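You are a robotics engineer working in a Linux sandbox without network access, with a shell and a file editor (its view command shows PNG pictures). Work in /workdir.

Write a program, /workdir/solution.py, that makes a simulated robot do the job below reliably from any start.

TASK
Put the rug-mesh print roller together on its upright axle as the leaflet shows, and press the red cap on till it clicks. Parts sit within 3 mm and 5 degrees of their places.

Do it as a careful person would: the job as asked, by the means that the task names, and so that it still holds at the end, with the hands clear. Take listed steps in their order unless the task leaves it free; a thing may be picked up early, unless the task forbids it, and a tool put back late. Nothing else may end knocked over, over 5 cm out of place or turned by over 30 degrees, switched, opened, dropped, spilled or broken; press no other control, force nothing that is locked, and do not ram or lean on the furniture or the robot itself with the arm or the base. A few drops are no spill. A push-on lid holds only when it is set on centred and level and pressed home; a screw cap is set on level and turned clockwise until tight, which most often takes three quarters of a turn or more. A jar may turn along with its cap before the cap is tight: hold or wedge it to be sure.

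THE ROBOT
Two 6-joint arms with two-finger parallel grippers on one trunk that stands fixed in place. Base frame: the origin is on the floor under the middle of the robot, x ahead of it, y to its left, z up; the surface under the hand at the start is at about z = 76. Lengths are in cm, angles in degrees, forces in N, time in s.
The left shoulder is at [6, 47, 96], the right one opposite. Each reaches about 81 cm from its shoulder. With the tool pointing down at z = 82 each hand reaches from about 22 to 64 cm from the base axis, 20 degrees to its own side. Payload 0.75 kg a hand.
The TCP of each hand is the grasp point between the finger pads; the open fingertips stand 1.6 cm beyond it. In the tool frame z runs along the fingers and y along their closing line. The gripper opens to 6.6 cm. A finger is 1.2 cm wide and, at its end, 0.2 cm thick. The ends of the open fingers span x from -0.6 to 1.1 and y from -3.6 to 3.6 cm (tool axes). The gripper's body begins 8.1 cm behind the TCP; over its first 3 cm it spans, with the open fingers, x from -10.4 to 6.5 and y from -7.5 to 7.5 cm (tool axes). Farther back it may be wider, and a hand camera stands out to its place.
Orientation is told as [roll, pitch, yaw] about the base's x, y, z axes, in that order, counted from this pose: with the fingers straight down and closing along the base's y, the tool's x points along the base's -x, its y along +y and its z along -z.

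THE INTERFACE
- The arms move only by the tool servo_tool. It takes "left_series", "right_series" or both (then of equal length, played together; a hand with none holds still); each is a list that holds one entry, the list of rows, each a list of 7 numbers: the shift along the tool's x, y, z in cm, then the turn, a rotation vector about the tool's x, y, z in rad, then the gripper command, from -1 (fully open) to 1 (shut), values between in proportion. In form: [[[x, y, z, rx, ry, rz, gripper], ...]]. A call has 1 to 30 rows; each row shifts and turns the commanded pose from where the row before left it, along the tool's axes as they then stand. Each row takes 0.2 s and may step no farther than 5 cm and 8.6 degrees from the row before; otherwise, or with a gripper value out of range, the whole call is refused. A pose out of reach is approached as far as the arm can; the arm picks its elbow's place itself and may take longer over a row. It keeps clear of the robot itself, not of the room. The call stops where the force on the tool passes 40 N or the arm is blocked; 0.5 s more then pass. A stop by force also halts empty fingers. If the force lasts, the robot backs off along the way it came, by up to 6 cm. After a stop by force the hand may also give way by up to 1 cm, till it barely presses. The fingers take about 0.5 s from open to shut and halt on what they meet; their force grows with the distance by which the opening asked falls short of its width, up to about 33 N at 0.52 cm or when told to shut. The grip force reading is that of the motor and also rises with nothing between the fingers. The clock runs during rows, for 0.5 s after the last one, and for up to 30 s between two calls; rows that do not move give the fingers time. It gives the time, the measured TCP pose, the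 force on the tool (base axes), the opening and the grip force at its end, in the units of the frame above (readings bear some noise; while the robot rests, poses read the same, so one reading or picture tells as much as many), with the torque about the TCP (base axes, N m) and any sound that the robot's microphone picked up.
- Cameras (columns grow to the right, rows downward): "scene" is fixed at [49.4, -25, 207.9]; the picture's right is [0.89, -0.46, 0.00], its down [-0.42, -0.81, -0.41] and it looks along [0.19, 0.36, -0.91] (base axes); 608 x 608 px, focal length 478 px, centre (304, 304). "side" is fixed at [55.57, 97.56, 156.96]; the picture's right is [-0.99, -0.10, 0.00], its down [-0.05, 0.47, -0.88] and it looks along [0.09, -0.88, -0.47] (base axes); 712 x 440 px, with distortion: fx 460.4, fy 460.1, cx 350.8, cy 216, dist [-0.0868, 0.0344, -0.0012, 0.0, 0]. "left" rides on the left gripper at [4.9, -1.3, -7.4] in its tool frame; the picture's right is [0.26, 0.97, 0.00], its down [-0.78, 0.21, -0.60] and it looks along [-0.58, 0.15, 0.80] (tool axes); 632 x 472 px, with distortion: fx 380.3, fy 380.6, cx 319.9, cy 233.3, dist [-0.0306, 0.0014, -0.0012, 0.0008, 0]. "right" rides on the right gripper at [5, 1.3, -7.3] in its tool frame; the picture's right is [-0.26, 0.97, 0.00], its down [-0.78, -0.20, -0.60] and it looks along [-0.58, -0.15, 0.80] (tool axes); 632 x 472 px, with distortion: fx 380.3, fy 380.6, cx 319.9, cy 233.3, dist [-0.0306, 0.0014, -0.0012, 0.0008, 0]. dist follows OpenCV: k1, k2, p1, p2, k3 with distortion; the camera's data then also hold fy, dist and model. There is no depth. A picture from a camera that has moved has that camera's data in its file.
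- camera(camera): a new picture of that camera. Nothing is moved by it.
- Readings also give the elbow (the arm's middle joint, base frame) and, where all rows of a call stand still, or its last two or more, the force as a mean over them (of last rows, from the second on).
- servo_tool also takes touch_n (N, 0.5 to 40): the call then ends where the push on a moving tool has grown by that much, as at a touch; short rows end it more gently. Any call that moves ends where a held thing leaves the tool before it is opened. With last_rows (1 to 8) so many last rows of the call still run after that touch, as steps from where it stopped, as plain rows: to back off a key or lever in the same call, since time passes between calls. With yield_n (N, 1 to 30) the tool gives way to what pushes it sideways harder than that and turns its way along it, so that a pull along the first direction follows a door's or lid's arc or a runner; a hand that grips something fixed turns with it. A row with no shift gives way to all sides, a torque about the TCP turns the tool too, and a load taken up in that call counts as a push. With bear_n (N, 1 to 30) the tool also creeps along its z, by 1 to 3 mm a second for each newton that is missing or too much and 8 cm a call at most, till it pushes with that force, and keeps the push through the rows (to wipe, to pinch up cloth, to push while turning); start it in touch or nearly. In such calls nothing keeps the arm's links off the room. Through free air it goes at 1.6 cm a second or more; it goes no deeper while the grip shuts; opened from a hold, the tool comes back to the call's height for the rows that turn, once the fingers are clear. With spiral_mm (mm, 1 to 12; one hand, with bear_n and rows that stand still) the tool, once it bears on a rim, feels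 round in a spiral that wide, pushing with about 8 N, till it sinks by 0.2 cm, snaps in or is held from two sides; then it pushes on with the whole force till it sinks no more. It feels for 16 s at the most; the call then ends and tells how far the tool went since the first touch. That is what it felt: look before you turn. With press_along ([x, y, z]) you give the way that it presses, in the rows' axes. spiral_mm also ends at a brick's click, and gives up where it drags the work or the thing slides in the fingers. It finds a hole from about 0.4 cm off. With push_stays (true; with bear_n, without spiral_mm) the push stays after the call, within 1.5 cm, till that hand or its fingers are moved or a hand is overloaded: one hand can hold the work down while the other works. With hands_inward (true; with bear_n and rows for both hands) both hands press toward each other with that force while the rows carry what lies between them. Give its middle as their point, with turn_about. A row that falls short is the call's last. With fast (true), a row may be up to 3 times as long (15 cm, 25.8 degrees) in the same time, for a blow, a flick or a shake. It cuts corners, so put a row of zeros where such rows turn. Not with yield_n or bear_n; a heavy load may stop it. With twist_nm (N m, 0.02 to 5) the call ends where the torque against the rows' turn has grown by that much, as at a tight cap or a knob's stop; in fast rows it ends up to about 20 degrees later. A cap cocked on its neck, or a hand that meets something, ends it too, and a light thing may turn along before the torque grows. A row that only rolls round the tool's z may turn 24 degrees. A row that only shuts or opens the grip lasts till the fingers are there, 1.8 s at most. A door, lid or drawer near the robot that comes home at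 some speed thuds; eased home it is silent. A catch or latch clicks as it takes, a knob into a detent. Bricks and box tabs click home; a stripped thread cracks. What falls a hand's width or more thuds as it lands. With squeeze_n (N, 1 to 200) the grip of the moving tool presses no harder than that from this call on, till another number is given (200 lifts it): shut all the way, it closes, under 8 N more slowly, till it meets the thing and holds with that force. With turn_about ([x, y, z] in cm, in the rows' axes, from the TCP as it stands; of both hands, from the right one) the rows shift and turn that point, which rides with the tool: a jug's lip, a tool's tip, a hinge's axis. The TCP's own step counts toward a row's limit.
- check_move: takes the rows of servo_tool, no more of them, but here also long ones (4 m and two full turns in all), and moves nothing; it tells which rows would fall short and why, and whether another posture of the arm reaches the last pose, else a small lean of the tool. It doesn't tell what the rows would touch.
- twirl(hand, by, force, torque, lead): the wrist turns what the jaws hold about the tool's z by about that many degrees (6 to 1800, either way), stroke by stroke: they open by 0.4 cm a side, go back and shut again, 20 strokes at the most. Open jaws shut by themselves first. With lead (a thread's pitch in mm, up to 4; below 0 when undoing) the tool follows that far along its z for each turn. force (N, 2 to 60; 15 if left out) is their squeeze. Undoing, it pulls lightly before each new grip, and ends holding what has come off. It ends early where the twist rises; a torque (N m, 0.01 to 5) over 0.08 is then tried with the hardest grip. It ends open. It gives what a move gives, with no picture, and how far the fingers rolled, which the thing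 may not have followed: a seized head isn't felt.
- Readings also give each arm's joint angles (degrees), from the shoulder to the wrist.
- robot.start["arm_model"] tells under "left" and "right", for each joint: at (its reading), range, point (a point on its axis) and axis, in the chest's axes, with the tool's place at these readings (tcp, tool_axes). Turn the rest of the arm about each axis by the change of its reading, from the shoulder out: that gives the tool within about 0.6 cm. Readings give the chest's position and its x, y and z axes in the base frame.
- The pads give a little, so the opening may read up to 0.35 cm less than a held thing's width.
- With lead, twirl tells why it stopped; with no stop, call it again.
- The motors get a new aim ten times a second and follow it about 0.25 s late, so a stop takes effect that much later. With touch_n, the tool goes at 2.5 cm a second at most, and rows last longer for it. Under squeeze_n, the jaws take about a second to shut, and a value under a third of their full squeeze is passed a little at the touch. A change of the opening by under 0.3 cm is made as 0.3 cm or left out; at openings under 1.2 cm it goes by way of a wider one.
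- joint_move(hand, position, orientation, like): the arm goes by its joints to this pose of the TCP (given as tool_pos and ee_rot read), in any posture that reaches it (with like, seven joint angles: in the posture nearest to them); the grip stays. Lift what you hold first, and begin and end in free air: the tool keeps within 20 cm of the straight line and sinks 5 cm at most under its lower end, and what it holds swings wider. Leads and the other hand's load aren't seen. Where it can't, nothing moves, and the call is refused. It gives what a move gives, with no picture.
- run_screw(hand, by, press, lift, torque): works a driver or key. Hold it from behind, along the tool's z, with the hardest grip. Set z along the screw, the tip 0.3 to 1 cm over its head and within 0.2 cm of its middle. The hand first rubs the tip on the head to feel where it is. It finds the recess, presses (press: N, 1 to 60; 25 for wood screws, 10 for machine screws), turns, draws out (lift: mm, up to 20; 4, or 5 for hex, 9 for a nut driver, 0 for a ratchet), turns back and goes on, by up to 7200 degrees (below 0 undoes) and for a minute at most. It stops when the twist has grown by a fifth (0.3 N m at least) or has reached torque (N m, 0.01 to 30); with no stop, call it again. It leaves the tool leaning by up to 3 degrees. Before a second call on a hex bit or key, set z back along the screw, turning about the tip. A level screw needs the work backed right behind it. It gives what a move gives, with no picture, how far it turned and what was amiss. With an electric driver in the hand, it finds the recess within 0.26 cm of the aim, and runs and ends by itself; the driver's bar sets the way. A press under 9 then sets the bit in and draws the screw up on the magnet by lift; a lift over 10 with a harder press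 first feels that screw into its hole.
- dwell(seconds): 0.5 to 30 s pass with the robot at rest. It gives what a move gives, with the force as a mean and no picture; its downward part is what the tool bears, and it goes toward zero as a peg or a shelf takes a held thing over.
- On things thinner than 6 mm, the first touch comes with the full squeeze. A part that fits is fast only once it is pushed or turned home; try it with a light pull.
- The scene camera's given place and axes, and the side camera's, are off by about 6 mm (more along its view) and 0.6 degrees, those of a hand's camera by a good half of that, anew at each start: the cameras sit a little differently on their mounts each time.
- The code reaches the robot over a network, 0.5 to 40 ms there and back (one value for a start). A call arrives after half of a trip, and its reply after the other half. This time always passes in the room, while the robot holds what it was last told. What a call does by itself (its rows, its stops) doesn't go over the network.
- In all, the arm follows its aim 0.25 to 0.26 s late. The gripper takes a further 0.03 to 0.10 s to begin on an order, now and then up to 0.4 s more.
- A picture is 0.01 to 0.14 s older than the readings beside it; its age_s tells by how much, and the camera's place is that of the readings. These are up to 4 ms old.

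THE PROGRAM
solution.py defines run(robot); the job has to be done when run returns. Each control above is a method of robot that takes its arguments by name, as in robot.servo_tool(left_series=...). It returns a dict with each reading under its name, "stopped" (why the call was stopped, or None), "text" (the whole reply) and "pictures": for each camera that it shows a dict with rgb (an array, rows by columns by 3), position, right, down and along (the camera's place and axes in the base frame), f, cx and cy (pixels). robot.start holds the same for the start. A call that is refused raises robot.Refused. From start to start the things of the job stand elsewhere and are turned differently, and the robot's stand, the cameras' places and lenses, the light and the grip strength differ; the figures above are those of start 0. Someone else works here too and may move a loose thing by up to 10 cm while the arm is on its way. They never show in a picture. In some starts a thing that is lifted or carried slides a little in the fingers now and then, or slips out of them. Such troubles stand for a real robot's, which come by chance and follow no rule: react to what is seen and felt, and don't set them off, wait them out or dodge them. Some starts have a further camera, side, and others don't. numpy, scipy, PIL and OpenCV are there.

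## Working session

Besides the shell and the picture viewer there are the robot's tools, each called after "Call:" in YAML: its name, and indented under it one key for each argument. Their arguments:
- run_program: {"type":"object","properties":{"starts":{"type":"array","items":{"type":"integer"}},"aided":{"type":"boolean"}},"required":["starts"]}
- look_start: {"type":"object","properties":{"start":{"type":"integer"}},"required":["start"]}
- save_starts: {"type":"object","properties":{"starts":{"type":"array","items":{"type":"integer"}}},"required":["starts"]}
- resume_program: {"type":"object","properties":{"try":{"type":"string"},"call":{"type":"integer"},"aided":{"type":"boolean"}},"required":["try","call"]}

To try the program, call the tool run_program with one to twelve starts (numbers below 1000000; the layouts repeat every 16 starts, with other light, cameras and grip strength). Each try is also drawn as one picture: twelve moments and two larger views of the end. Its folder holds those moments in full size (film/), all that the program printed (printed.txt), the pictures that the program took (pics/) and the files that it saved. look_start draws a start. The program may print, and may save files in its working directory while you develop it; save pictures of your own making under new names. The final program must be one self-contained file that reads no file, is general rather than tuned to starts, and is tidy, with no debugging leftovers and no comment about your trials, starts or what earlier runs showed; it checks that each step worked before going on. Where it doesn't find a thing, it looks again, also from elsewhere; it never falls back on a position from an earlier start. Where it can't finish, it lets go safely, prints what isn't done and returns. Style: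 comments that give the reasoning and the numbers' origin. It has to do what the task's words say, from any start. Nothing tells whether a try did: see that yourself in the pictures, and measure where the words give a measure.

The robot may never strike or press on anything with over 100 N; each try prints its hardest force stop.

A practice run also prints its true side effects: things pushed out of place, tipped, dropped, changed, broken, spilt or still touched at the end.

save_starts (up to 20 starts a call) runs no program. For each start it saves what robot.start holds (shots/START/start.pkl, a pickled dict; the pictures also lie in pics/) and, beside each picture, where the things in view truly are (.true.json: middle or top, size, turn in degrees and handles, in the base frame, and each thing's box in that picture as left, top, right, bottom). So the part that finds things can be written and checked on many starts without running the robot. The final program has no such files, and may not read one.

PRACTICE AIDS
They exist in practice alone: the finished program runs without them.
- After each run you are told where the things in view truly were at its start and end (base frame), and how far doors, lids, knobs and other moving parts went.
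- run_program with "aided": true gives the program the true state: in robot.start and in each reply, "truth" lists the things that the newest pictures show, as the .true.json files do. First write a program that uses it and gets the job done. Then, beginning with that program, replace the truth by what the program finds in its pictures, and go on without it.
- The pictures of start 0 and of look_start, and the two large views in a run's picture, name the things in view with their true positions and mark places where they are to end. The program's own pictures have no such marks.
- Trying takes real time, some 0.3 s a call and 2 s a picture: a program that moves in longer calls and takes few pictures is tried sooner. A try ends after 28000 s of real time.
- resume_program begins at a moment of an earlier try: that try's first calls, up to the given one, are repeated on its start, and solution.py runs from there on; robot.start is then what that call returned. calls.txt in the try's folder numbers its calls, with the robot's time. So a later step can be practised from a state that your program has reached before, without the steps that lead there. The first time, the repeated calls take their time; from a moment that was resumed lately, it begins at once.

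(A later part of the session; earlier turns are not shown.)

```bash
cd /workdir && cat src/d_models.py src/e_arm.py
```

```text
# ---------------------------------------------------------------- what the fixed things look like

def outline(shape, eye, count=36):
    """The edges of a turned body that an eye (or many), given in the body's frame, sees."""
    eye = eye[..., None, :]
    radial, edges = ring(count), []
    around = np.cross(UP, radial)
    rims = np.array(shape.rims)
    slopes = unit(np.diff(rims, axis=0)[:, ::-1] * [1, -1])
    faces = [-UP] + [r * radial + z * UP for r, z in slopes] + [UP]
    for (radius, height), below, above in zip(rims, faces, faces[1:]):
        points = radius * radial + height * UP + 0 * eye
        facing = sum(dot(eye - points, face) > 0 for face in (below, above))
        tint = np.where(facing[..., None] == 1, shape.tint, shape.crease)
        edges.append(edge(points, around, below + above, tint, np.choose(facing, [0, 1, shape.crease_weight])))
    bearing, distance = np.arctan2(eye[..., 1], eye[..., 0]), norm(eye[..., :2])
    for low, high, (r, z) in zip(rims, rims[1:], slopes):
        cosine = (r * low[0] + z * (low[1] - eye[..., 2])) / (r * distance + 1e-9)
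        steps = count // 4 if shape.rims[-1][1] > 2 else 2
        profile = low + np.outer((np.arange(steps) + 0.5) / steps, high - low)
        for side in (-1, 1):
            out = spin(2, bearing + side * np.arccos(np.clip(cosine, -1, 1)))[..., 0]
            edges.append(edge(profile[:, :1] * out + profile[:, 1:] * UP, r * UP - z * out, r * out + z * UP,
                              shape.tint, 1.0 * (abs(cosine) < 1)))
    for radius, height, tint in shape.holes:
        radial = ring(count if radius > 1 else count // 3)
        points = radius * radial + height * UP + 0 * eye
        steep = unit(eye - points)[..., 2] * np.sign(height) > 0.15
        edges.append(edge(points, np.cross(UP, radial), radial, tint, 1.0 * steep))
    return joined(edges)


def mesh_outline(shape, eye):
    """The sleeve from close by, where its mesh shows: the near end's rim, both sides and seven ribs."""
    radial = ring(36)
    around, end = np.cross(UP, radial), np.sign(eye[2])
    facing = 1.0 * (unit(eye - end * shape.half * UP)[2] * end > 0.15)
    edges = [edge(radius * radial + end * shape.half * UP, around, radial, tint, facing)
             for radius, tint in ((1.925, ANY), (1.77, -DARKER))]
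    bearings = np.arctan2(eye[1], eye[0]) + np.array([-1, 1]) * np.arccos(min(2.05 / norm(eye[:2]), 1))
    edges += [line(2.05 * out - 2.6 * UP, 2.05 * out + 2.6 * UP, 16, out, ANY) for out in spin(2, bearings)[..., 0]]
    for k in range(-3, 4):
        # The ribs are threads of 0.19 cm, 0.906 cm apart; the last one's far edge is the sleeve's own.
        middle = 1.98 * radial + 0.906 * k * end * UP
        sight = unit(eye - middle)
        normal = unit(np.cross(around, sight))
        normal *= np.sign(normal[:, 2:] * end)
        front = 1.0 * (dot(sight, radial) > 0.1)
        for way in (-1, 1):
            last = k == -3 and way == -1
            edges.append(edge(middle + 0.095 * way * normal, around, way * normal,
                              ANY if last else -LESS_TEAL, front * (1 if last else 0.5)))
    return joined(edges)


def seen_in(view, shape, frame, edges_of=outline):
    """A body's outline as a view would show it, in the form that fit() takes."""
    camera = inv(frame) @ view.camera
    return view, edges_of(shape, camera[:3, 3]), camera, True


def axle_seen_in(view, foot, bare_from):
    """The same for the axle: its two sides from a height up, its flat tip and, if bare, its collar."""
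    camera = shifted(view.camera, -foot)
    eye = camera[:3, 3]
    bearings = np.arctan2(eye[1], eye[0]) + np.array([-1, 1]) * np.arccos(min(AXLE_RADIUS / norm(eye[:2]), 1))
    low, high = bare_from + 0.3, AXLE_TOP - 0.35
    edges = [line(AXLE_RADIUS * out + low * UP, AXLE_RADIUS * out + high * UP, int(3 * (high - low)) + 3, out, ANY)
             for out in spin(2, bearings)[..., 0]]
    radial = ring(16)
    edges.append(edge(0.15 * radial + AXLE_TOP * UP, np.cross(UP, radial), radial, LESS_BLUE))
    if bare_from <= COLLAR_TOP:
        edges.append(edge(COLLAR_RADIUS * radial + COLLAR_TOP * UP, np.cross(UP, radial), radial, LESS_BLUE,
                          1.0 * (radial @ unit(eye * [1, 1, 0]) > -0.85)))
    return view, joined(edges), camera, True


@lru_cache(maxsize=None)
def board_edge(spacing=0.5):
    corners = BOARD * [[-1, -1, 1], [1, -1, 1], [1, 1, 1], [-1, 1, 1]] - 0.08 * UP
    return joined([line(a, b, int(norm(b - a) / spacing), np.cross(unit(b - a), UP), DARKER)
                   for a, b in zip(corners, np.roll(corners, -1, 0))])


def board_seen_in(view, camera):
    """The board's rim for fit(). Where a side face shows, its two edges are too alike, so it is left out."""
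    rim = board_edge()
    return view, rim._replace(weight=1.0 * (dot(camera[:3, 3] - rim.points, rim.outward) < 3)), camera, True


def finger_point(side, gap, front, outer, back):
    """A point on one of a finger's four long edges, back cm behind its tip, in the tool frame.

    Widths and slopes are measured on the fingers' outlines in the hand cameras.
    """
    x = 0.48 + 0.211 * back if front else -0.48 - 0.345 * back
    y = min(0.25 + 0.414 * back, 2.9) if outer else 0.093 * back
    return np.array([x, side * (gap / 2 + y), TIP - back])


def finger_edge(gap):
    """The three edges of each finger that the hand's camera sees against the room."""
    edges = []
    for side in (-1, 1):
        spans = [((0, 0, 0), (1, 0, 0), 10, [0, -side, 1]), ((1, 1, 0.2), (1, 1, 2.8), 20, [1, 0, 0]),
                 ((0, 0, 0.2), (0, 0, 5.5), 20, [-1, 0, 0])]
        edges += [line(finger_point(side, gap, *a), finger_point(side, gap, *b), count, out, LIGHTER)
                  for a, b, count, out in spans]
    return joined(edges)


def board_contrast(view, frames):
    """For many board poses in the camera's frame, how well each explains the picture."""
    log = np.log(cv2.GaussianBlur(view.rgb, (0, 0), 1.5) + 20)
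    light = np.where(view.open > 0, log[..., 1] + log[..., 2], np.nan).astype(np.float32) / 2
    teal = np.clip(log[..., 1] - log[..., 0] + 0.1, 0, 0.3) * view.open
    rim = board_edge(1.5)
    handle = np.linspace(*HANDLE_ENDS, 12)
    scores = []
    for batch in np.array_split(inv(frames), len(frames) // 2000 + 1):
        inner, outer = (view.sample(light, view.pixels(rim.points + d * rim.outward, batch))
                        for d in (-0.6, 0.6))
        step = np.where((inner > 4) & (outer > 3), np.clip(inner - outer, -0.3, 0.3), 0)
        scores.append(step.sum(1) + view.sample(teal, view.pixels(handle, batch)).sum(1))
    return np.concatenate(scores)


def scene_view(picture):
    axes = np.array([picture["right"], picture["down"], picture["along"]], float).T
    return View(picture, pose(Rotation.from_matrix(axes).as_matrix(), picture["position"]))


def find_board(view):
    """The board's pose in the base frame: the best of all places and turns in the arms' reach."""
    def frames(x):
        return pose(spin(2, x[..., 2]), np.stack([x[..., 0], x[..., 1], 0 * x[..., 0] + TABLE_HEIGHT], -1))

    places = lattice(np.arange(26, 60, 1.0), np.arange(-26, 27, 1.0), np.arange(0, 360, 4) * DEG)
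    best = places[board_contrast(view, inv(view.camera) @ frames(places)).argmax()]
    rim = board_edge()
    found = fit(lambda x: [(view, rim, inv(frames(x)) @ view.camera, True)], best, [1, 1, 3 * DEG], [4, 3, 2])
    return frames(found.x), found.support[0]


# ---------------------------------------------------------------- where an arm truly is

class Arm:
    """Maps an arm's readings to the true poses of its fingers and camera, in the board's frame.

    The readings are some degrees off. That is put down to joint offsets, joints that sag with
    their lever, the shoulder's place and the camera's mount, all fitted to pictures of the board.
    """

    SPREAD = np.r_[[1 * DEG] * 3, [4 * DEG] * 3, [1.5 * DEG / 50] * 6, [0.5 * DEG] * 2, 1.5 * DEG, 2, 2, 0.8,
                   [0.4 * DEG] * 3, [0.4] * 3, [0.1] * 3]

    def __init__(self, name, start):
        self.name = name
        self.side = 1 if name == "left" else -1
        self.shoulder = np.add(start["chest position"], start["arm_model"][name]["point"][1])
        self.board = np.eye(4)
        self.errors = np.zeros(len(self.SPREAD))
        self.board_hue = np.zeros(2)
        self.fingers = None
        look, right = unit([-0.577, 0.153 * self.side, 0.802]), unit([0.256 * self.side, 0.967, 0])
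        axes = Rotation.from_matrix(np.c_[right, np.cross(look, right), look]).as_matrix()
        self.nominal_mount = pose(axes, [4.5, -1.3 * self.side, -7.38])

    def read_pose(self, readings):
        """The tool's pose about the shoulder as the motors tell it."""
        angles = Rotation.from_euler("xyz", readings[self.name + "_ee_rot"], degrees=True)
        return pose(angles.as_matrix() @ spin(1, np.pi), readings[self.name + "_tool_pos"] - self.shoulder)

    def root(self, errors):
        return inv(self.board) @ pose(np.eye(3), self.shoulder) @ nudge(errors[12:18])

    def mount(self, errors=None):
        return self.nominal_mount @ nudge((self.errors if errors is None else errors)[18:24])

    def tool_at(self, joints, errors=None):
        errors = self.errors if errors is None else errors
        true = joints + errors[:6] + errors[6:12] * forward(joints)[1]
        return self.root(errors) @ forward(true)[0] @ pose(np.eye(3), PADS + errors[24:27])

    def joints_for(self, tool):
        true = inverse(inv(self.root(self.errors)) @ tool @ pose(np.eye(3), -PADS - self.errors[24:27]))
        joints = true - self.errors[:6]
        for _ in range(2):
            joints = true - self.errors[:6] - self.errors[6:12] * forward(joints)[1]
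        return joints

    def view(self, picture, readings):
        view = View(picture, None)
        view.joints, view.gap = inverse(self.read_pose(readings)), readings[self.name + "_finger_gap"]
        self.settle(view)
        return view

    def settle(self, view, margin=3):
        """Give a view its pose by the present calibration, and leave out the fingers."""
        view.tool = self.tool_at(view.joints)
        view.camera = view.tool @ self.mount()
        view.board_hue = self.board_hue
        view.open[:] = 1
        for side in (-1, 1):
            corners = [finger_point(side, view.gap, front, outer, back)
                       for front in (0, 1) for outer in (0, 1) for back in (0, 6)]
            view.cover(np.array(corners), margin, self.mount())

    def scenes(self, views, errors):
        cameras = self.tool_at(np.array([view.joints for view in views]), errors) @ self.mount(errors)
        return [board_seen_in(view, camera) for view, camera in zip(views, cameras)]

    def find_fingers(self, views):
        """Fit the mount to the open fingers, which stay dark while the room changes behind them."""
        merged = copy(views[0])
        merged.rgb = np.max([view.rgb for view in views], 0).clip(0, 140)
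        fingers, red = finger_edge(OPEN), merged.rgb[..., 0]
        shifts = lattice(*[np.arange(-1.2, 1.21, 0.1)] * 2, np.arange(-1.5, 1.51, 0.25))
        at, normal = merged.across(fingers, self.nominal_mount @ pose(np.eye(3), shifts))
        contrast = merged.sample(red, at + 4 * normal) - merged.sample(red, at - 4 * normal)
        errors = np.zeros(len(self.SPREAD))
        errors[21:24] = shifts[contrast.sum(1).argmax()]

        def model(x):
            return [(merged, fingers, self.mount(x), False)]

        return model, fit(model, errors, self.SPREAD, [8, 6, 4, 3], 0 * errors)

    def align(self, view, limit):
        """Turn a view's camera, by up to limit degrees, till the board fits: its score and pose."""
        self.settle(view)
        steps = np.arange(-limit, limit + 0.1) * DEG
        turns = lattice(steps, steps, steps[::2])
        tried = view.camera @ pose(Rotation.from_rotvec(turns).as_matrix(), np.zeros(3))
        scores = board_contrast(view, inv(tried)) - norm(turns) / (limit * DEG)
        return scores.max(), tried[scores.argmax()]

    def calibrate(self, views):
        """Fit the errors to pictures of the board; returns the share of its rim that was found."""
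        fingers, found = self.find_fingers(views)
        self.errors, matches, used = found.x, found.matches, []

        def model(x):
            return fingers(x) + self.scenes(used, x)

        # A corner alone fits in many ways, so the pictures that show most of the board lead.
        for view in sorted(views, key=lambda view: -self.align(view, 12)[0]):
            camera = self.align(view, 6 if used else 12)[1]
            found = fit(lambda x: [board_seen_in(view, camera @ nudge(x))], np.zeros(6),
                        [2 * DEG] * 3 + [1.5] * 3, [20, 16, 12, 8, 5, 3])
            if found.support[0] > 0.55:
                used, matches = used + [view], matches + found.matches
                for scale in (60, 20, 8, 3):
                    self.errors, _ = solve(model, matches, self.errors, 0 * self.errors, self.SPREAD, scale, 3.0)
        self.fingers = fingers
        return self.polish(views, [14, 10, 6, 4, 3, 2])

    def polish(self, views, reaches):
        found = fit(lambda x: self.fingers(x) + self.scenes(views, x), self.errors, self.SPREAD,
                    reaches, 0 * self.errors, 3.0)
        self.errors = found.x
        for view in views:
            self.settle(view)
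        self.board_hue[:] = np.median(np.vstack([board_hues(view) for view in views] + [BOARD_HUE] * 20), 0)
        return found
```

```bash
cd /workdir && cat src/f_parts.py src/g_room.py
```

```text
# ---------------------------------------------------------------- finding the parts

class Part:
    """A loose part: its kind, the pose of its middle (z along its axis), and how well it was seen."""

    def __init__(self, kind, frame, merit=0.0):
        self.kind, self.shape, self.frame, self.merit = kind, SHAPES[kind], frame, merit

    @property
    def centre(self):
        return self.frame[:3, 3]

    @property
    def axis(self):
        return self.frame[:3, 2]

    @property
    def foot(self):
        return self.centre - self.shape.half * self.axis


def on_axle(part):
    return norm((part.centre - AXLE)[:2]) < 0.9 and part.axis[2] ** 2 > 0.8


def board_hues(view):
    """Hues all over the board, but not where it is overexposed."""
    at = view.pixels(lattice(np.arange(-8, 9.0), np.arange(-23, 24.0), BOARD[2:]))
    return view.sample(view.hues, at)[view.sees(at) & (view.sample(view.rgb, at).max(-1) < 240)]


def floor_height(points):
    plate = (points > BLOCKS[0, 0])[..., :2].all(-1) & (points < BLOCKS[0, 1])[..., :2].all(-1)
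    return np.where(plate, BLOCKS[0, 1, 2], BOARD[2] * (abs(points[..., :2]) < BOARD[:2]).all(-1))


def resting(shape, spots, axes):
    """Poses of a part that rests at these spots with these axes."""
    height = shape.half * abs(axes[..., 2]) + shape.radius * norm(axes[..., :2])
    return pose(along(axes), spots * [1, 1, 0] + (floor_height(spots) + height)[..., None] * UP)


def colour_scores(shape, views, centres):
    """How much the pictures show a part's colour round these centres; the board's hue takes out the colour cast."""
    total, count = 0, 0.5
    for view in views:
        spread = ring(6) @ view.camera[:3, :3].T * 0.5 * shape.radius
        spread[:, 2] *= min(1, shape.half / shape.radius)
        at = view.pixels(centres[..., None, :] + spread)
        seen = view.sees(at)
        likeness = np.exp(-0.5 * norm((view.sample(view.hues, at) - view.board_hue - shape.hue) / shape.hue_spread) ** 2)
        total, count = total + (likeness * seen).mean(-1), count + seen.mean(-1)
    return total / count


def coloured(part, views):
    """Take from a part's merit as far as its colour is missing."""
    part.merit *= min(1, colour_scores(part.shape, views, part.centre) / 0.28)
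    return part


def outline_scores(shape, views, frames):
    """How much contrast the pictures have across a part's outline, for many poses of it."""
    total, count = 0, 10
    for view in views:
        cameras = inv(frames) @ view.camera
        model = outline(shape._replace(holes=[]), cameras[:, :3, 3], 12)
        at, normal = view.across(model, cameras)
        inner, outer = (view.sample(view.rgb, at + step * normal) for step in (-3.5, 3.5))
        change = (outer - inner) / (inner + outer + 40).mean(-1, keepdims=True) * 2
        strength = np.where(model.tint.any(-1), dot(change, model.tint), norm(change))
        weight = model.weight * view.sees(at - 4 * normal) * view.sees(at + 4 * normal)
        total, count = total + (weight * np.clip(strength / 0.3, -1, 1)).sum(-1), count + weight.sum(-1)
    return total / count


def moved(frame, x):
    """A part's pose after a shift along its own axes and a tilt about its x and y."""
    return frame @ nudge(np.r_[x[3:5], 0, x[:3]])


def refine(part, views, shift=0.6, tilt=15 * DEG, reaches=(10, 8, 6, 4, 3, 2)):
    """Fit a part's pose to its outline. Its merit is the share of the outline that is really there."""
    spread = np.r_[shift * np.ones(3), tilt * np.ones(2)]

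    def run(x, views, edges_of, reaches):
        return fit(lambda x: [seen_in(view, part.shape, moved(part.frame, x), edges_of) for view in views],
                   x, spread, reaches, np.zeros(5))

    found = run(np.zeros(5), views, outline, reaches)
    close = [view for view in views if norm(view.camera[:3, 3] - part.centre) < 26]
    if part.kind == "sleeve" and close:
        found = run(found.x, close, mesh_outline, (4, 3, 2, 2))
    return Part(part.kind, moved(part.frame, found.x), (found.support * found.seen).sum() / (found.seen.sum() + 10))


def slid_poses(part, view):
    """The likeliest few poses of a held part that has slid and turned far in the fingers."""
    frames = part.frame @ pose(spin(1, np.arange(-42, 43, 7) * DEG), np.zeros(3))
    if part.kind == "cap":
        frames = np.concatenate([frames, frames @ FLIP])
    steps = np.arange(-1.6, 1.61, 0.2)
    frames = shifted(frames[:, None], lattice(steps, [0], steps)).reshape(-1, 4, 4)
    return [Part(part.kind, frame) for frame in frames[np.argsort(-outline_scores(part.shape, [view], frames))[:4]]]


def search(kind, views, spots, heights):
    """Parts of a kind at some spots, or at some heights on the axle: by colour, by contrast, then by a fit."""
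    shape = SHAPES[kind]
    level = ring(12) if kind == "cap" else ring(24)[:12]
    axes = np.vstack([UP, unit(ring(6) * 0.33 + UP), level] + [-UP] * (kind == "cap"))
    frames = [pose(np.eye(3), AXLE + np.outer(heights, UP))]
    for group in (axes[abs(axes[:, 2]) > 0.5], level):
        colour = colour_scores(shape, views, resting(shape, spots, group[0])[:, :3, 3])
        best = np.argsort(-colour)[:min(250, (colour > 0.15).sum())]
        frames.append(resting(shape, spots[best, None], group).reshape(-1, 4, 4))
    frames = np.concatenate(frames)
    frames = frames[fixture_distance(*frames[:, :3, 3].T) > 0.5 * min(shape.radius, shape.half)]
    if not len(frames):
        return []
    scores = outline_scores(shape, views, frames) * np.sqrt(colour_scores(shape, views, frames[:, :3, 3]))
    found = []
    while len(found) < 6 and scores.max() > 0.12:
        frame = frames[scores.argmax()]
        alike = abs(frames[:, :3, 2] @ frame[:3, 2] - 1) < 0.5 if kind == "cap" else True
        scores[(norm(frames[:, :3, 3] - frame[:3, 3]) < shape.radius) & alike] = 0
        near = [view for view in views if view.sees(view.pixels(frame[None, :3, 3] + 2 * ring(6))).any()]
        found.append(coloured(refine(Part(kind, frame), near or views), views))
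    return sorted(found, key=lambda part: -part.merit)


# ---------------------------------------------------------------- clearances

def box_distance(coordinates, low, high):
    """Distance from a box, below zero inside of it. Points come as one array for each axis, for speed."""
    beyond = [np.maximum(a - value, value - b) for value, a, b in zip(coordinates, low, high)]
    return np.sqrt(sum(np.maximum(value, 0) ** 2 for value in beyond)) + np.minimum(reduce(np.maximum, beyond), 0)


def rod_distance(x, y, z, radius, low, high):
    """Distance from an upright cylinder on the z axis."""
    return box_distance([np.sqrt(x * x + y * y), z], [-radius, low], [radius, high])


def fixture_distance(x, y, z):
    handle = box_distance([x, y, z], HANDLE_ENDS.min(0), HANDLE_ENDS.max(0)) - HANDLE_RADIUS
    return reduce(np.minimum, [box_distance([x, y, z], *block) for block in BLOCKS], handle)


def room_distance(points, parts):
    """Distance from the table, the board and all that stands on it, the given parts included."""
    x, y, z = np.moveaxis(points, -1, 0).copy()
    rods = POSTS + [(*AXLE[:2], AXLE_RADIUS, AXLE_TOP), (*AXLE[:2], COLLAR_RADIUS, COLLAR_TOP)]
    found = [z, box_distance([x, y, z], -BOARD, BOARD), fixture_distance(x, y, z),
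             np.maximum(z - CLUTTER_HEIGHT, -box_distance([x, y], *WORK_AREA))]
    found += [rod_distance(x - a, y - b, z, radius, 0, top) for a, b, radius, top in rods]
    for part in parts:
        local = [a * x + b * y + c * z + d for a, b, c, d in inv(part.frame)[:3]]
        found.append(rod_distance(*local, part.shape.radius, -part.shape.half, part.shape.half))
    return reduce(np.minimum, found)


@lru_cache(maxsize=None)
def gripper_balls(side, gap):
    """Centres and radii of balls that outline a gripper, in the tool frame.

    They lie so close that the axle, the thinnest thing about, cannot pass between them.
    """
    centres, radii = [], []
    for back in (0, 0.4, 0.9, 1.5, 2.2, 3, 4, 5, 6.2, 7.5, 9):
        for finger in (-1, 1):
            for outer in (0, 1):
                ends = [finger_point(finger, gap, front, outer, min(back, 6.6)) for front in (0, 1)]
                row = np.linspace(*ends, 3 if back < 4 else 4)
                centres += list(row * [1, 1, 0] + (TIP - back) * UP)
                radii += [0.07 * back] * len(row)
    for low, high, radius in GRIPPER_BLOCKS:
        low, high = np.add(low, 0.65 * radius), np.subtract(high, 0.65 * radius)
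        block = lattice(*[np.linspace(a, b, int((b - a) / (2 * radius)) + 2) for a, b in zip(low, high)])
        centres += list(block * [1, side, 1])
        radii += [radius] * len(block)
    return np.array(centres), np.array(radii)


def part_balls(shape, hold):
    """The same for a part that is held at this pose in the tool frame."""
    heights = np.linspace(-shape.half, shape.half, 2 + int(shape.half))
    points = np.vstack([ring(10) * radius + z * UP for z in heights for radius in (shape.radius, shape.radius / 2)])
    return placed(hold, points), np.zeros(len(points))


def clearance(balls, tools, parts):
    centres, radii = balls
    points = centres @ np.swapaxes(tools[..., :3, :3], -1, -2) + tools[..., None, :3, 3]
    return (room_distance(points, parts) - radii).min(-1)
```

```bash
cd /workdir && cat src/h_hand.py src/i_plan.py
```

```text
# ---------------------------------------------------------------- moving an arm

class Trouble(Exception):
    """A step did not work; the job looks round and tries again."""


class Hand(Arm):
    """An arm that moves to true poses. A joint rests short of its aim by its sag and its friction,
    so each aim is set ahead by both; what the model misses is learned on the way as an offset."""

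    # For each joint a constant and a share of its lever (cm), from comparing aims with readings.
    SAG = np.array([[0, 1.13, -0.5, 0, 0, 0], [0, -0.031, 0.02, 0, -0.03, 0]]) * DEG
    FRICTION = np.array([[0.2, -0.19, 0.27, 0.1, 0.05, 0.27], [0, 0.0175, 0, 0, 0, 0]]) * DEG
    # N cm for each radian, from pressing the fingers on the table.
    STIFFNESS = np.array([430, 430, 430, 140, 140, 140]) / DEG

    def __init__(self, robot, name):
        super().__init__(name, robot.start)
        self.robot, self.readings = robot, robot.start
        self.aim = self.read_pose(robot.start)
        self.offset = np.zeros(6)
        self.opening = OPEN
        self.held = None
        self.clicked = False
        self.axle = AXLE.copy()

    @property
    def joints(self):
        return inverse(self.read_pose(self.readings))

    @property
    def tool(self):
        return self.tool_at(self.joints)

    @property
    def gap(self):
        return self.readings[self.name + "_finger_gap"]

    def balls(self, gap=None):
        """The outline of the gripper with what it holds."""
        found = [gripper_balls(self.side, round(self.gap if gap is None else gap, 1))]
        if self.held:
            found.append(part_balls(self.held.shape, self.held.frame))
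        return [np.concatenate(field) for field in zip(*found)]

    def strain(self, tools):
        """How awkward these poses are for the arm; infinite within some degrees of its limits."""
        q = np.moveaxis(self.joints_for(tools), -1, 0) / DEG
        cost = ((np.maximum(75 - q[2], 0) / 22) ** 2 + (q[3] / 40) ** 2
                + (np.maximum(35 - q[4], 0) / 15) ** 2 + (q[5] / 100) ** 2)
        possible = ((q[1] < 66) & (q[2] > 38) & (q[2] < 150) & (abs(q[3]) < 100)
                    & (q[4] > 14) & (q[4] < 121) & (abs(q[5]) < 165))
        return np.where(possible, cost, np.inf)

    def slack(self, joints):
        """By how much the aims lead these joints at the middle of their friction, and that friction."""
        levers = forward(joints)[1]
        return (self.offset + self.SAG[0] + self.SAG[1] * levers,
                np.maximum(self.FRICTION[0] + self.FRICTION[1] * levers, 0.05 * DEG))

    def call(self, control, **arguments):
        try:
            reply = getattr(self.robot, control)(**arguments)
        except self.robot.Refused as refusal:
            raise Trouble("%s was refused: %s" % (control, refusal))
        self.clicked |= any(sound in str(reply.get("heard")) for sound in ("snap", "click"))
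        if control != "camera":
            self.readings = reply
            dbg('aim', hand=self.name, aim=inverse(self.aim), joints=self.joints, offset=self.offset.copy(), held=bool(self.held))  #DBG
        if reply["stopped"]:
            # A stop takes the commanded pose back to where the tool is.
            self.aim = self.read_pose(self.readings)
            raise Trouble("the %s arm %s" % (self.name, reply["stopped"]))
        return reply

    def resync(self):
        """Rows only shift the commanded pose, which no reading tells; a joint move sets it to a known one."""
        self.offset[:] = 0
        self.aim = forward(self.joints + self.slack(self.joints)[0])[0]
        angles = Rotation.from_matrix(self.aim[:3, :3] @ spin(1, np.pi)).as_euler("xyz", degrees=True)
        self.call("joint_move", hand=self.name, position=(self.aim[:3, 3] + self.shoulder).tolist(),
                  orientation=angles.tolist(), like=self.readings[self.name + "_joint angles"])

    def send(self, aims, rest=1, **options):
        """Play aims for the tool's pose as rows, followed by rows that stand still."""
        rows, grip = [], 1 - 2 * self.opening / OPEN
        for goal in aims:
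            # Beyond its reach the arm would cut the command short, and self.aim would be wrong.
            wrist = placed(goal, -HAND * UP)
            start, goal = self.aim, shifted(goal, min(REACH - norm(wrist), 0) * unit(wrist))
            count = int(max(norm((goal - start)[:3, 3]) / 4.8, norm(turn_between(start, goal)) / (8.3 * DEG))) + 1
            for k in range(count):
                after = blend(start, goal, (k + 1) / count)
                rows.append([*(inv(self.aim) @ after)[:3, 3], *turn_between(self.aim, after).round(9), grip])
                self.aim = after
        rows = np.array(rows + [[0] * 6 + [grip]] * rest, float).tolist()
        for first in range(0, len(rows), 30):
            self.call("servo_tool", **{self.name + "_series": [rows[first:first + 30]]}, **options)

    def learn(self, before):
        """Correct the offsets by how the joints have followed their aims since they stood at before."""
        joints = self.joints
        sag, friction = self.slack(joints)
        lead, went = inverse(self.aim) - joints - sag, joints - before
        stuck = abs(went) < 0.1 * DEG
        expected = np.where(stuck, np.clip(lead, -friction, friction), np.sign(went) * friction)
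        gain = np.where(stuck, 1, [0.6, 0.6, 0.6, 1, 1, 1])
        self.offset = np.clip(self.offset + gain * (lead - expected), -2.5 * DEG, 2.5 * DEG)

    def follow(self, tools):
        """Go through these poses."""
        path = self.joints_for(tools)
        sag, friction = self.slack(path)
        leads = [np.clip((inverse(self.aim) - self.joints - sag[0]) / friction[0], -1, 1)]
        for move in np.diff(np.vstack([self.joints, path]), axis=0):
            leads.append(np.clip(leads[-1] + move / (0.05 * DEG), -1, 1))
        self.send(forward(path + sag + friction * leads[1:])[0])
        if norm((self.tool - tools[-1])[:3, 3]) > 3:
            raise Trouble("the %s arm did not get where it was sent" % self.name)
        self.learn(self.joints)

    def step(self, goal, point, learn=True):
        """One move that takes a point in the tool frame towards goal; returns what is then missing.

        Rows that turn make the wrist stray by some tenths of a degree, so the aim is only
        shifted, by the least that gets there when each joint sticks within its friction.
        """
        before = self.joints
        sag, friction = self.slack(before)
        shift = turned(self.board, goal - placed(self.tool, point))
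        for size in (0.3, 0.1, 0.03, 0.01):
            shifts = shift + size * lattice(*[np.arange(-4, 5)] * 3)
            aims = inverse(shifted(self.aim, shifts)) - sag
            missing = goal - placed(self.tool_at(np.clip(before, aims - friction, aims + friction)), point)
            shift = shifts[(norm(missing * [1, 1, 0.5]) ** 2 + 0.002 * norm(shifts) ** 2).argmin()]
        self.send([shifted(self.aim, shift)])
        if learn:
            self.learn(before)
        dbg('step', missing=goal - placed(self.tool, point), goal=goal, shift=shift, learn=learn)  #DBG
        return goal - placed(self.tool, point)

    def home_in(self, goal, point, tolerance, tries=4):
        """Correct till the point is within tolerance sideways; its height matters less."""
        for _ in range(tries):
            if norm((goal - placed(self.tool, point)) * [1, 1, 0.4]) > tolerance:
                self.step(goal, point)

    def glide(self, goal, point, stride, learn=True):
        """Take the point straight to goal in short strides; False if something is in the way.

        Half a centimetre of lag is more than friction makes, and means a push of some 5 N.
        """
        way = goal - placed(self.tool, point)
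        count = int(norm(way) / stride) + 1
        aside = way * [1, 1, 0] if norm(way[:2]) < 0.4 else 0
        for k in range(count):
            if self.step(goal + ((k + 1) / count - 1) * (way - aside), point, learn) @ unit(way) > 0.5 and k > 0:
                return False
        return True

    def press(self, tool, force):
        """Hold a pose, with each aim ahead by what its joint gives when the tool bears down."""
        joints = self.joints_for(tool)
        self.send([forward(joints + self.slack(joints)[0] + force * forward(joints)[1] / self.STIFFNESS)[0]], rest=2)

    def route(self, start, goal, stride):
        """Poses from start to goal: by the joints, but with the height changing evenly."""
        ends = self.joints_for(np.array([start, goal]))
        count = int(max(norm((goal - start)[:3, 3]), 22 * abs(ends[1] - ends[0]).max()) / stride) + 1
        tools = self.tool_at(np.linspace(*ends, count + 1))
        tools[:, 2, 3] = np.linspace(start[2, 3], goal[2, 3], count + 1)
        return tools[1:]

    def slide(self, goal):
        """Go to a pose along a straight line."""
        start = self.tool
        shares = np.linspace(0, 1, int(norm((goal - start)[:3, 3]) / 1.5) + 2)[1:]
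        self.follow(np.array([blend(start, goal, share) for share in shares]))

    def travel(self, goal, parts):
        """Go up, across and down to a pose, no higher than it takes to clear everything."""
        start, balls = self.tool, self.balls()
        ends = np.array([start, goal])
        lowest = (placed(ends[:, None], balls[0])[..., 2] - balls[1]).min(1)
        enough = min(1.5, clearance(balls, ends, parts).min() - 0.15)
        # A part that was moved unseen stands 7 cm high at most; short ways need not mind that.
        short = norm((goal - start)[:2, 3]) < 3 and norm(turn_between(start, goal)) < 15 * DEG
        best = None
        for level in ([0] if short else []) + list(np.arange(8.5, 18, 1.5)):
            tops = shifted(ends, np.maximum(level - lowest, 0)[:, None] * UP)
            legs = [(a, b) for a, b in zip([start, *tops], [*tops, goal]) if abs(a - b).max() > 1e-6]
            room = min([clearance(balls, self.route(*leg, 1.2), parts).min() for leg in legs] + [9])
            if best is None or (room > best[0] + 0.1 and (self.joints_for(tops)[:, 2] > 25 * DEG).all()):
                best = room, legs
            if best[0] >= enough:
                break
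        if best[0] < min(enough, 0.1):
            raise Trouble("no free way for the %s hand" % self.name)
        if best[1]:
            # Each leg ends with a row that stands still, so that the corners aren't cut.
            legs = [self.route(*leg, 2.5 if self.held else 3.5) for leg in best[1]]
            self.follow(np.concatenate([tools for leg in legs for tools in (leg, leg[-1:])][:-1]))

    def retreat(self, level, parts):
        """Bring the fingertips up to a level: straight up, or backwards where that has more room."""
        tool = self.tool
        rise = level - placed(tool, TIP * UP)[2]
        if rise > 0:
            ways = np.array([UP, tool[:3, 2] / min(tool[2, 2], -0.5)]) * rise
            room = clearance(self.balls(), shifted(tool, ways[:, None] * np.linspace(0.15, 1, 10)[:, None]), parts)
            self.slide(shifted(tool, ways[int(room[1].min() > room[0].min() + 0.1 and room[0].min() < 0.15)]))

    def park(self, parts):
        """Rest the hand at its own side, out of the other's way and out of the scene camera's sight."""
        rest = pose(attitude(-self.side * 25 * DEG, 0), [26, self.side * 38, TABLE_HEIGHT + 27])
        goal = inv(self.board) @ rest
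        if norm((goal - self.tool)[:3, 3]) > 5:
            self.travel(goal, parts)

    def set_fingers(self, opening, rest=3, **options):
        self.opening = min(opening, OPEN)
        self.send([], rest, **options)

    def picture(self):
        view = self.view(self.call("camera", camera=self.name)["pictures"][self.name], self.readings)
        dbg('view', view=view, hand=self)  #DBG
        return view

    def heading_to(self, point):
        offset = point - self.root(self.errors)[:3, 3]
        return np.arctan2(offset[1], offset[0])

    def viewpoint(self, point, distance, heading, lean, parts, margin=1.5):
        """The free pose nearest to the wish that shows a point between the fingertips, or None."""
        changes = lattice(np.arange(-60, 61, 12.0), np.arange(-20, 31, 10.0), [0, -3, 4])
        sight = placed(self.mount(), unit([0, -0.2, 1]) * (distance + changes[:, 2:]))
        rotations = attitude(heading + changes[:, 0] * DEG, lean + changes[:, 1] * DEG)
        tools = pose(rotations, point - turned(rotations, sight))
        eyes = (tools @ self.mount())[:, :3, 3]
        rays = point + np.linspace(2.5, 10, 11)[:, None] * unit(eyes - point)[:, None]
        hidden = room_distance(rays, [part for part in parts if norm((part.centre - point)[:2]) > 1]).min(1) < 0.3
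        cost = ((changes / [20, 14, 3]) ** 2).sum(1) + 0.3 * self.strain(tools) + 6 * hidden
        cost[clearance(self.balls(OPEN), tools, parts) < margin] = np.inf
        return tools[cost.argmin()] if cost.min() < np.inf else None

    def look(self, point, distance, turn, lean, parts, margin=1.5):
        """A list with the view of a point, or an empty one if the hand cannot get there.

        turn is counted from the line between shoulder and point; it and lean are in degrees.
        """
        tool = self.viewpoint(point, distance, self.heading_to(point) + turn * DEG, lean * DEG, parts, margin)
        if tool is None:
            return []
        if self.opening < OPEN:
            self.retreat(AXLE_TOP + 1.5, parts)
            self.set_fingers(OPEN)
        self.travel(tool, parts)
        self.send([])
        return [self.picture()]


# ---------------------------------------------------------------- choosing grips

HEADINGS = np.arange(0, 360, 7.5) * DEG
RISES = np.array([0.4, 0.9, 1.5, 2.2, 3, 4, 5, 6.5, 8])
# Angles between the fingers and a part's axis. With a positive one the camera looks at the
# part from the side and sees the axle under it; the others serve only to move a part.
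LEANS = np.array([22, 30, 14, 38, 45, 52, 60, 75, 90, 5, -5, -14, -22, -30, -38, -45, -60, -75, -90]) * DEG
# Costs are in the units of Hand.strain. Each further pick of a part is a further risk.
AWKWARD, STAND_DOWN, LAY_DOWN, HARD = 6, 4, 10, 16

Grip = namedtuple("Grip", "cost hold width")
Grasp = namedtuple("Grasp", "cost hand tool opening width way_out direct")
Landing = namedtuple("Landing", "cost tool drop")


def across(shape, lean, raised=0.0):
    """A part's pose in the tool frame when it is gripped across, the fingers leaning against its axis."""
    back = 0.5 * abs(np.sin(lean))
    # The fingertips' lower corners stay a little above a flat part's foot. A tall part is taken
    # above its middle, so that it hangs and the camera sees both its ends.
    lowest = back * np.cos(lean) + 0.48 * abs(np.sin(lean))
    height = 0.8 if shape.half > 2 else shape.spare - shape.half + lowest
    rotation = attitude(0, lean)
    return inv(pose(rotation, (height + raised) * UP - (TIP - back) * rotation[:, 2]))


def grips(kind):
    shape = SHAPES[kind]
    for lean in LEANS:
        for raised in (0, 1.2, -0.8) if shape.half > 2 else (0, 0.2):
            cost = min(((lean / DEG - 22) / 25) ** 2, 1.5) + 1.5 * (raised != 0)
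            yield Grip(cost, across(shape, lean, raised), 2 * shape.radius)
            if kind == "cap":
                yield Grip(cost, across(shape, lean, raised) @ FLIP, 2 * shape.radius)
    if kind == "cap":
        for way in (-1, 1):
            yield Grip(2, pose(along([0, way, 0]), (TIP - 0.5) * UP), 2 * shape.half)


def tightness(room):
    return np.where(room > 0.12, 8 * np.maximum(0.55 - room, 0), np.inf)


def landings(hand, part, up, seat, parts, lift=8, drops=0.5):
    """Ways round, best first, to lower a held part from lift cm up till its middle is at seat.

    up is the direction in the tool frame that is to point upwards. Where the gripper has no
    room that far down, it lets go up to drops cm above.
    """
    rotations = spin(2, HEADINGS[::2] if drops < 1 else HEADINGS) @ along(up).T
    tools = pose(rotations, seat - rotations @ part.centre)
    cost = (hand.strain(tools) + hand.strain(shifted(tools, lift * UP))) / 2
    good = np.argsort(cost)[:min(16, np.isfinite(cost).sum())]
    drop = np.r_[0, RISES]
    balls = gripper_balls(hand.side, 2 * part.shape.radius + 1.0)
    room = clearance(balls, shifted(tools[good, None], (drop + 0.4 * (drop == 0))[:, None] * UP), parts)
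    room[:, 0] = np.where(clearance(balls, tools[good], parts) > 0.05, room[:, 0], 0)
    room = np.minimum.accumulate(room[:, ::-1], 1)[:, ::-1]
    total = cost[good, None] + tightness(room - 0.2 * (drop > 0)) + np.where(drop <= drops, 0.7 * drop, np.inf)
    found = [Landing(row.min(), tools[k], drop[row.argmin()]) for k, row in zip(good, total) if row.min() < np.inf]
    return sorted(found, key=lambda option: option.cost)


def lean_of(part):
    """The angle between the fingers and a held part's axis, signed as in LEANS."""
    return np.arctan2(-part.axis[0], -part.axis[2]) if abs(part.axis[1]) < 0.5 else np.pi


def onto_axle(hand, part, height, parts):
    """The best way to lower a held part over the axle to its seat at this height, or None."""
    # Pressing the cap from far aside would load the wrist too much.
    if not 7 * DEG < lean_of(part) < (42 if part.kind == "cap" else 56) * DEG:
        return None
    lift = AXLE_TOP + HOVER + part.shape.half - height
    found = landings(hand, part, part.axis, AXLE + height * UP, parts, lift, 0 if part.kind == "cap" else 5)
    return found[0] if found else None


def onto_board(hand, part, parts, hands, upright, count):
    """Ways to put a held part down, standing or lying, at some free spots from which a hand gets to the axle."""
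    shape = part.shape
    up = part.axis if upright else -unit(UP - part.axis[2] * part.axis)
    if up[2] > -0.45 or (part.kind == "disc" and not upright):
        return []
    spots = lattice(np.arange(-6, 6.1, 1.5), np.arange(-21, 21.1, 1.5), [0])
    column = spots[:, None] + np.array([1.6, 3, 6])[:, None] * UP
    width = (shape.radius if upright else np.hypot(shape.radius, shape.half)) + 1.2
    around = column[:, :, None] + np.vstack([0 * UP, ring(8) * width / 2, ring(16) * width])
    spots = spots[room_distance(around, parts).min((1, 2)) > 0.55]
    crowd = np.maximum(7 - room_distance(spots + 8 * UP, parts), 0)
    spots = spots + (BOARD[2] + (shape.half if upright else shape.radius)) * UP

    def easiest(hand, points, up):
        rotations = spin(2, HEADINGS[::3]) @ along(up).T
        return hand.strain(pose(rotations, points[..., None, :] - rotations @ part.centre)).min(-1)

    usual = across(shape, 25 * DEG)[:3, 2]
    again = np.min([easiest(other, spots, usual) + easiest(other, AXLE + 13 * UP, usual) for other in hands], 0)
    cost = again + easiest(hand, spots, up) + 0.4 * crowd + 0.02 * spots[:, 0] ** 2
    found = []
    for _ in range(count):
        if np.isfinite(cost).any():
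            spot = spots[cost.argmin()]
            ways = landings(hand, part, up, spot, parts)
            found += [way._replace(cost=(way.cost + cost.min()) / 2) for way in (ways[:1] if upright else ways[::2])]
            cost[norm(spots - spot) < 4] = np.inf
    return sorted(found, key=lambda option: option.cost)


def approach(hand, part, grip, tool, others):
    """The cheapest opening and way in for a grip: straight down, or along the fingers."""
    best = Grasp(np.inf, hand, tool, None, grip.width, None, False)
    for extra, play in ((0, 1.4), (0.6, 0.7)):
        balls = gripper_balls(hand.side, grip.width + play)
        if best.cost <= extra or clearance(balls, tool, others) < 0.05:
            continue
        for further, way in [(0, UP), (0.3, -tool[:3, 2])][:1 if on_axle(part) else 2]:
            path = shifted(tool, np.vstack([np.outer(np.r_[0, RISES], way), RISES[-1] * way + np.outer([2, 4, 6], UP)]))
            room = min(clearance(balls, path[1:], others).min(), 0.25 + clearance(balls, path, [part]).min())
            cost = extra + further + tightness(room)
            if cost < best.cost and clearance(part_balls(part.shape, grip.hold), path[2:], others).min() > -0.1:
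                best = best._replace(cost=cost, opening=grip.width + play, way_out=way)
    return best


def choose_grasp(hands, part, others, height, limit=40, takers=None):
    """The best grasp of a part, or None. With its seat's height, one that goes straight there is preferred."""
    frames = part.frame @ pose(spin(2, HEADINGS), np.zeros(3))
    if part.kind != "cap":
        frames = np.concatenate([frames, frames @ FLIP])
    options, onward, best = [], {}, None
    for hand in takers or hands:
        for number, grip in enumerate(grips(part.kind)):
            tools = frames @ inv(grip.hold)
            cost = grip.cost + hand.strain(tools) + 0.3 * hand.strain(shifted(tools, 9 * UP))
            lean = lean_of(Part(part.kind, grip.hold)) / DEG
            least = 0 if height and 7 < lean < 56 else STAND_DOWN if abs(lean) < 62 else LAY_DOWN
            options += [(cost[k] + least, cost[k], hand, number, grip, tools[k])
                        for k in np.nonzero((tools[:, 2, 2] < -0.45) & (cost < limit))[0]]

    def carry_on(hand, held):
        direct = height and onto_axle(hand, held, height, others)
        if direct and direct.cost < AWKWARD:
            return direct.cost, True
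        for upright, cost in ((True, STAND_DOWN), (False, LAY_DOWN)):
            for way in onto_board(hand, held, others, hands, upright, 2):
                return cost + way.cost, False
        return np.inf, False

    for least, cost, hand, number, grip, tool in sorted(options, key=lambda option: option[0]):
        if least >= limit:
            break
        if cost + onward.get((hand, number), [0])[0] >= limit:
            continue
        grasp = approach(hand, part, grip, tool, others)
        if least + grasp.cost < limit:
            if (hand, number) not in onward:
                onward[hand, number] = carry_on(hand, Part(part.kind, grip.hold))
            further, direct = onward[hand, number]
            if cost + grasp.cost + further < limit:
                limit = cost + grasp.cost + further
                best = grasp._replace(cost=limit, direct=direct)
    return best


def choose_part(hands, loose, stack):
    """The part to take next, its seat's height (None if it is only to be moved) and the grasp."""
    kind, height = STEPS[len(stack)]
    due = [part for part in loose if part.kind == kind]
    due = [part for part in due if on_axle(part)] or due

    def option(part, seat, others=loose + stack, limit=40):
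        return part, seat, choose_grasp(hands, part, [other for other in others if other is not part], seat, limit)

    def cost_later(part):
        step = max(k for k, step in enumerate(STEPS) if step[0] == part.kind)
        below = [Part(kind, pose(np.eye(3), AXLE + z * UP)) for kind, z in STEPS[:step]]
        grasp = option(part, STEPS[step][1], below, HARD)[2]
        return grasp.cost if grasp else HARD

    if not stack:
        # The growing stack may shut a part in. Of the discs that one goes first; others are moved.
        later = {part: cost_later(part) for part in loose}
        due.sort(key=lambda part: -later[part])
        for part in loose:
            if later[part] >= HARD and part not in due[:1] and option(part, None, limit=HARD)[2]:
                return option(part, None)
    for part in due:
        found = option(part, height, limit=HARD)
        if found[2]:
            return found
        # Another part may stand in the way.
        for other in loose:
            rest = [some for some in loose + stack if some is not other]
            if 0 < norm(other.centre - part.centre) < 18 and option(part, height, rest, HARD)[2]:
                found = option(other, None, limit=HARD)
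                if found[2]:
                    return found
    return min([option(part, height) for part in due], key=lambda found: found[2].cost if found[2] else np.inf)


def choose_place(hand, part, parts, hands):
    """Where to put a held part down so that the next grip on it is easy, or None."""
    for upright, count in ((True, 4), (False, 2)):
        best, limit = None, 40
        for way in onto_board(hand, part, parts, hands, upright, count):
            again = choose_grasp(hands, Part(part.kind, way.tool @ part.frame), parts, STEPS[-1][1],
                                 limit - way.cost)
            if again:
                best, limit = way, way.cost + again.cost
        if best:
            return best
    return None
```

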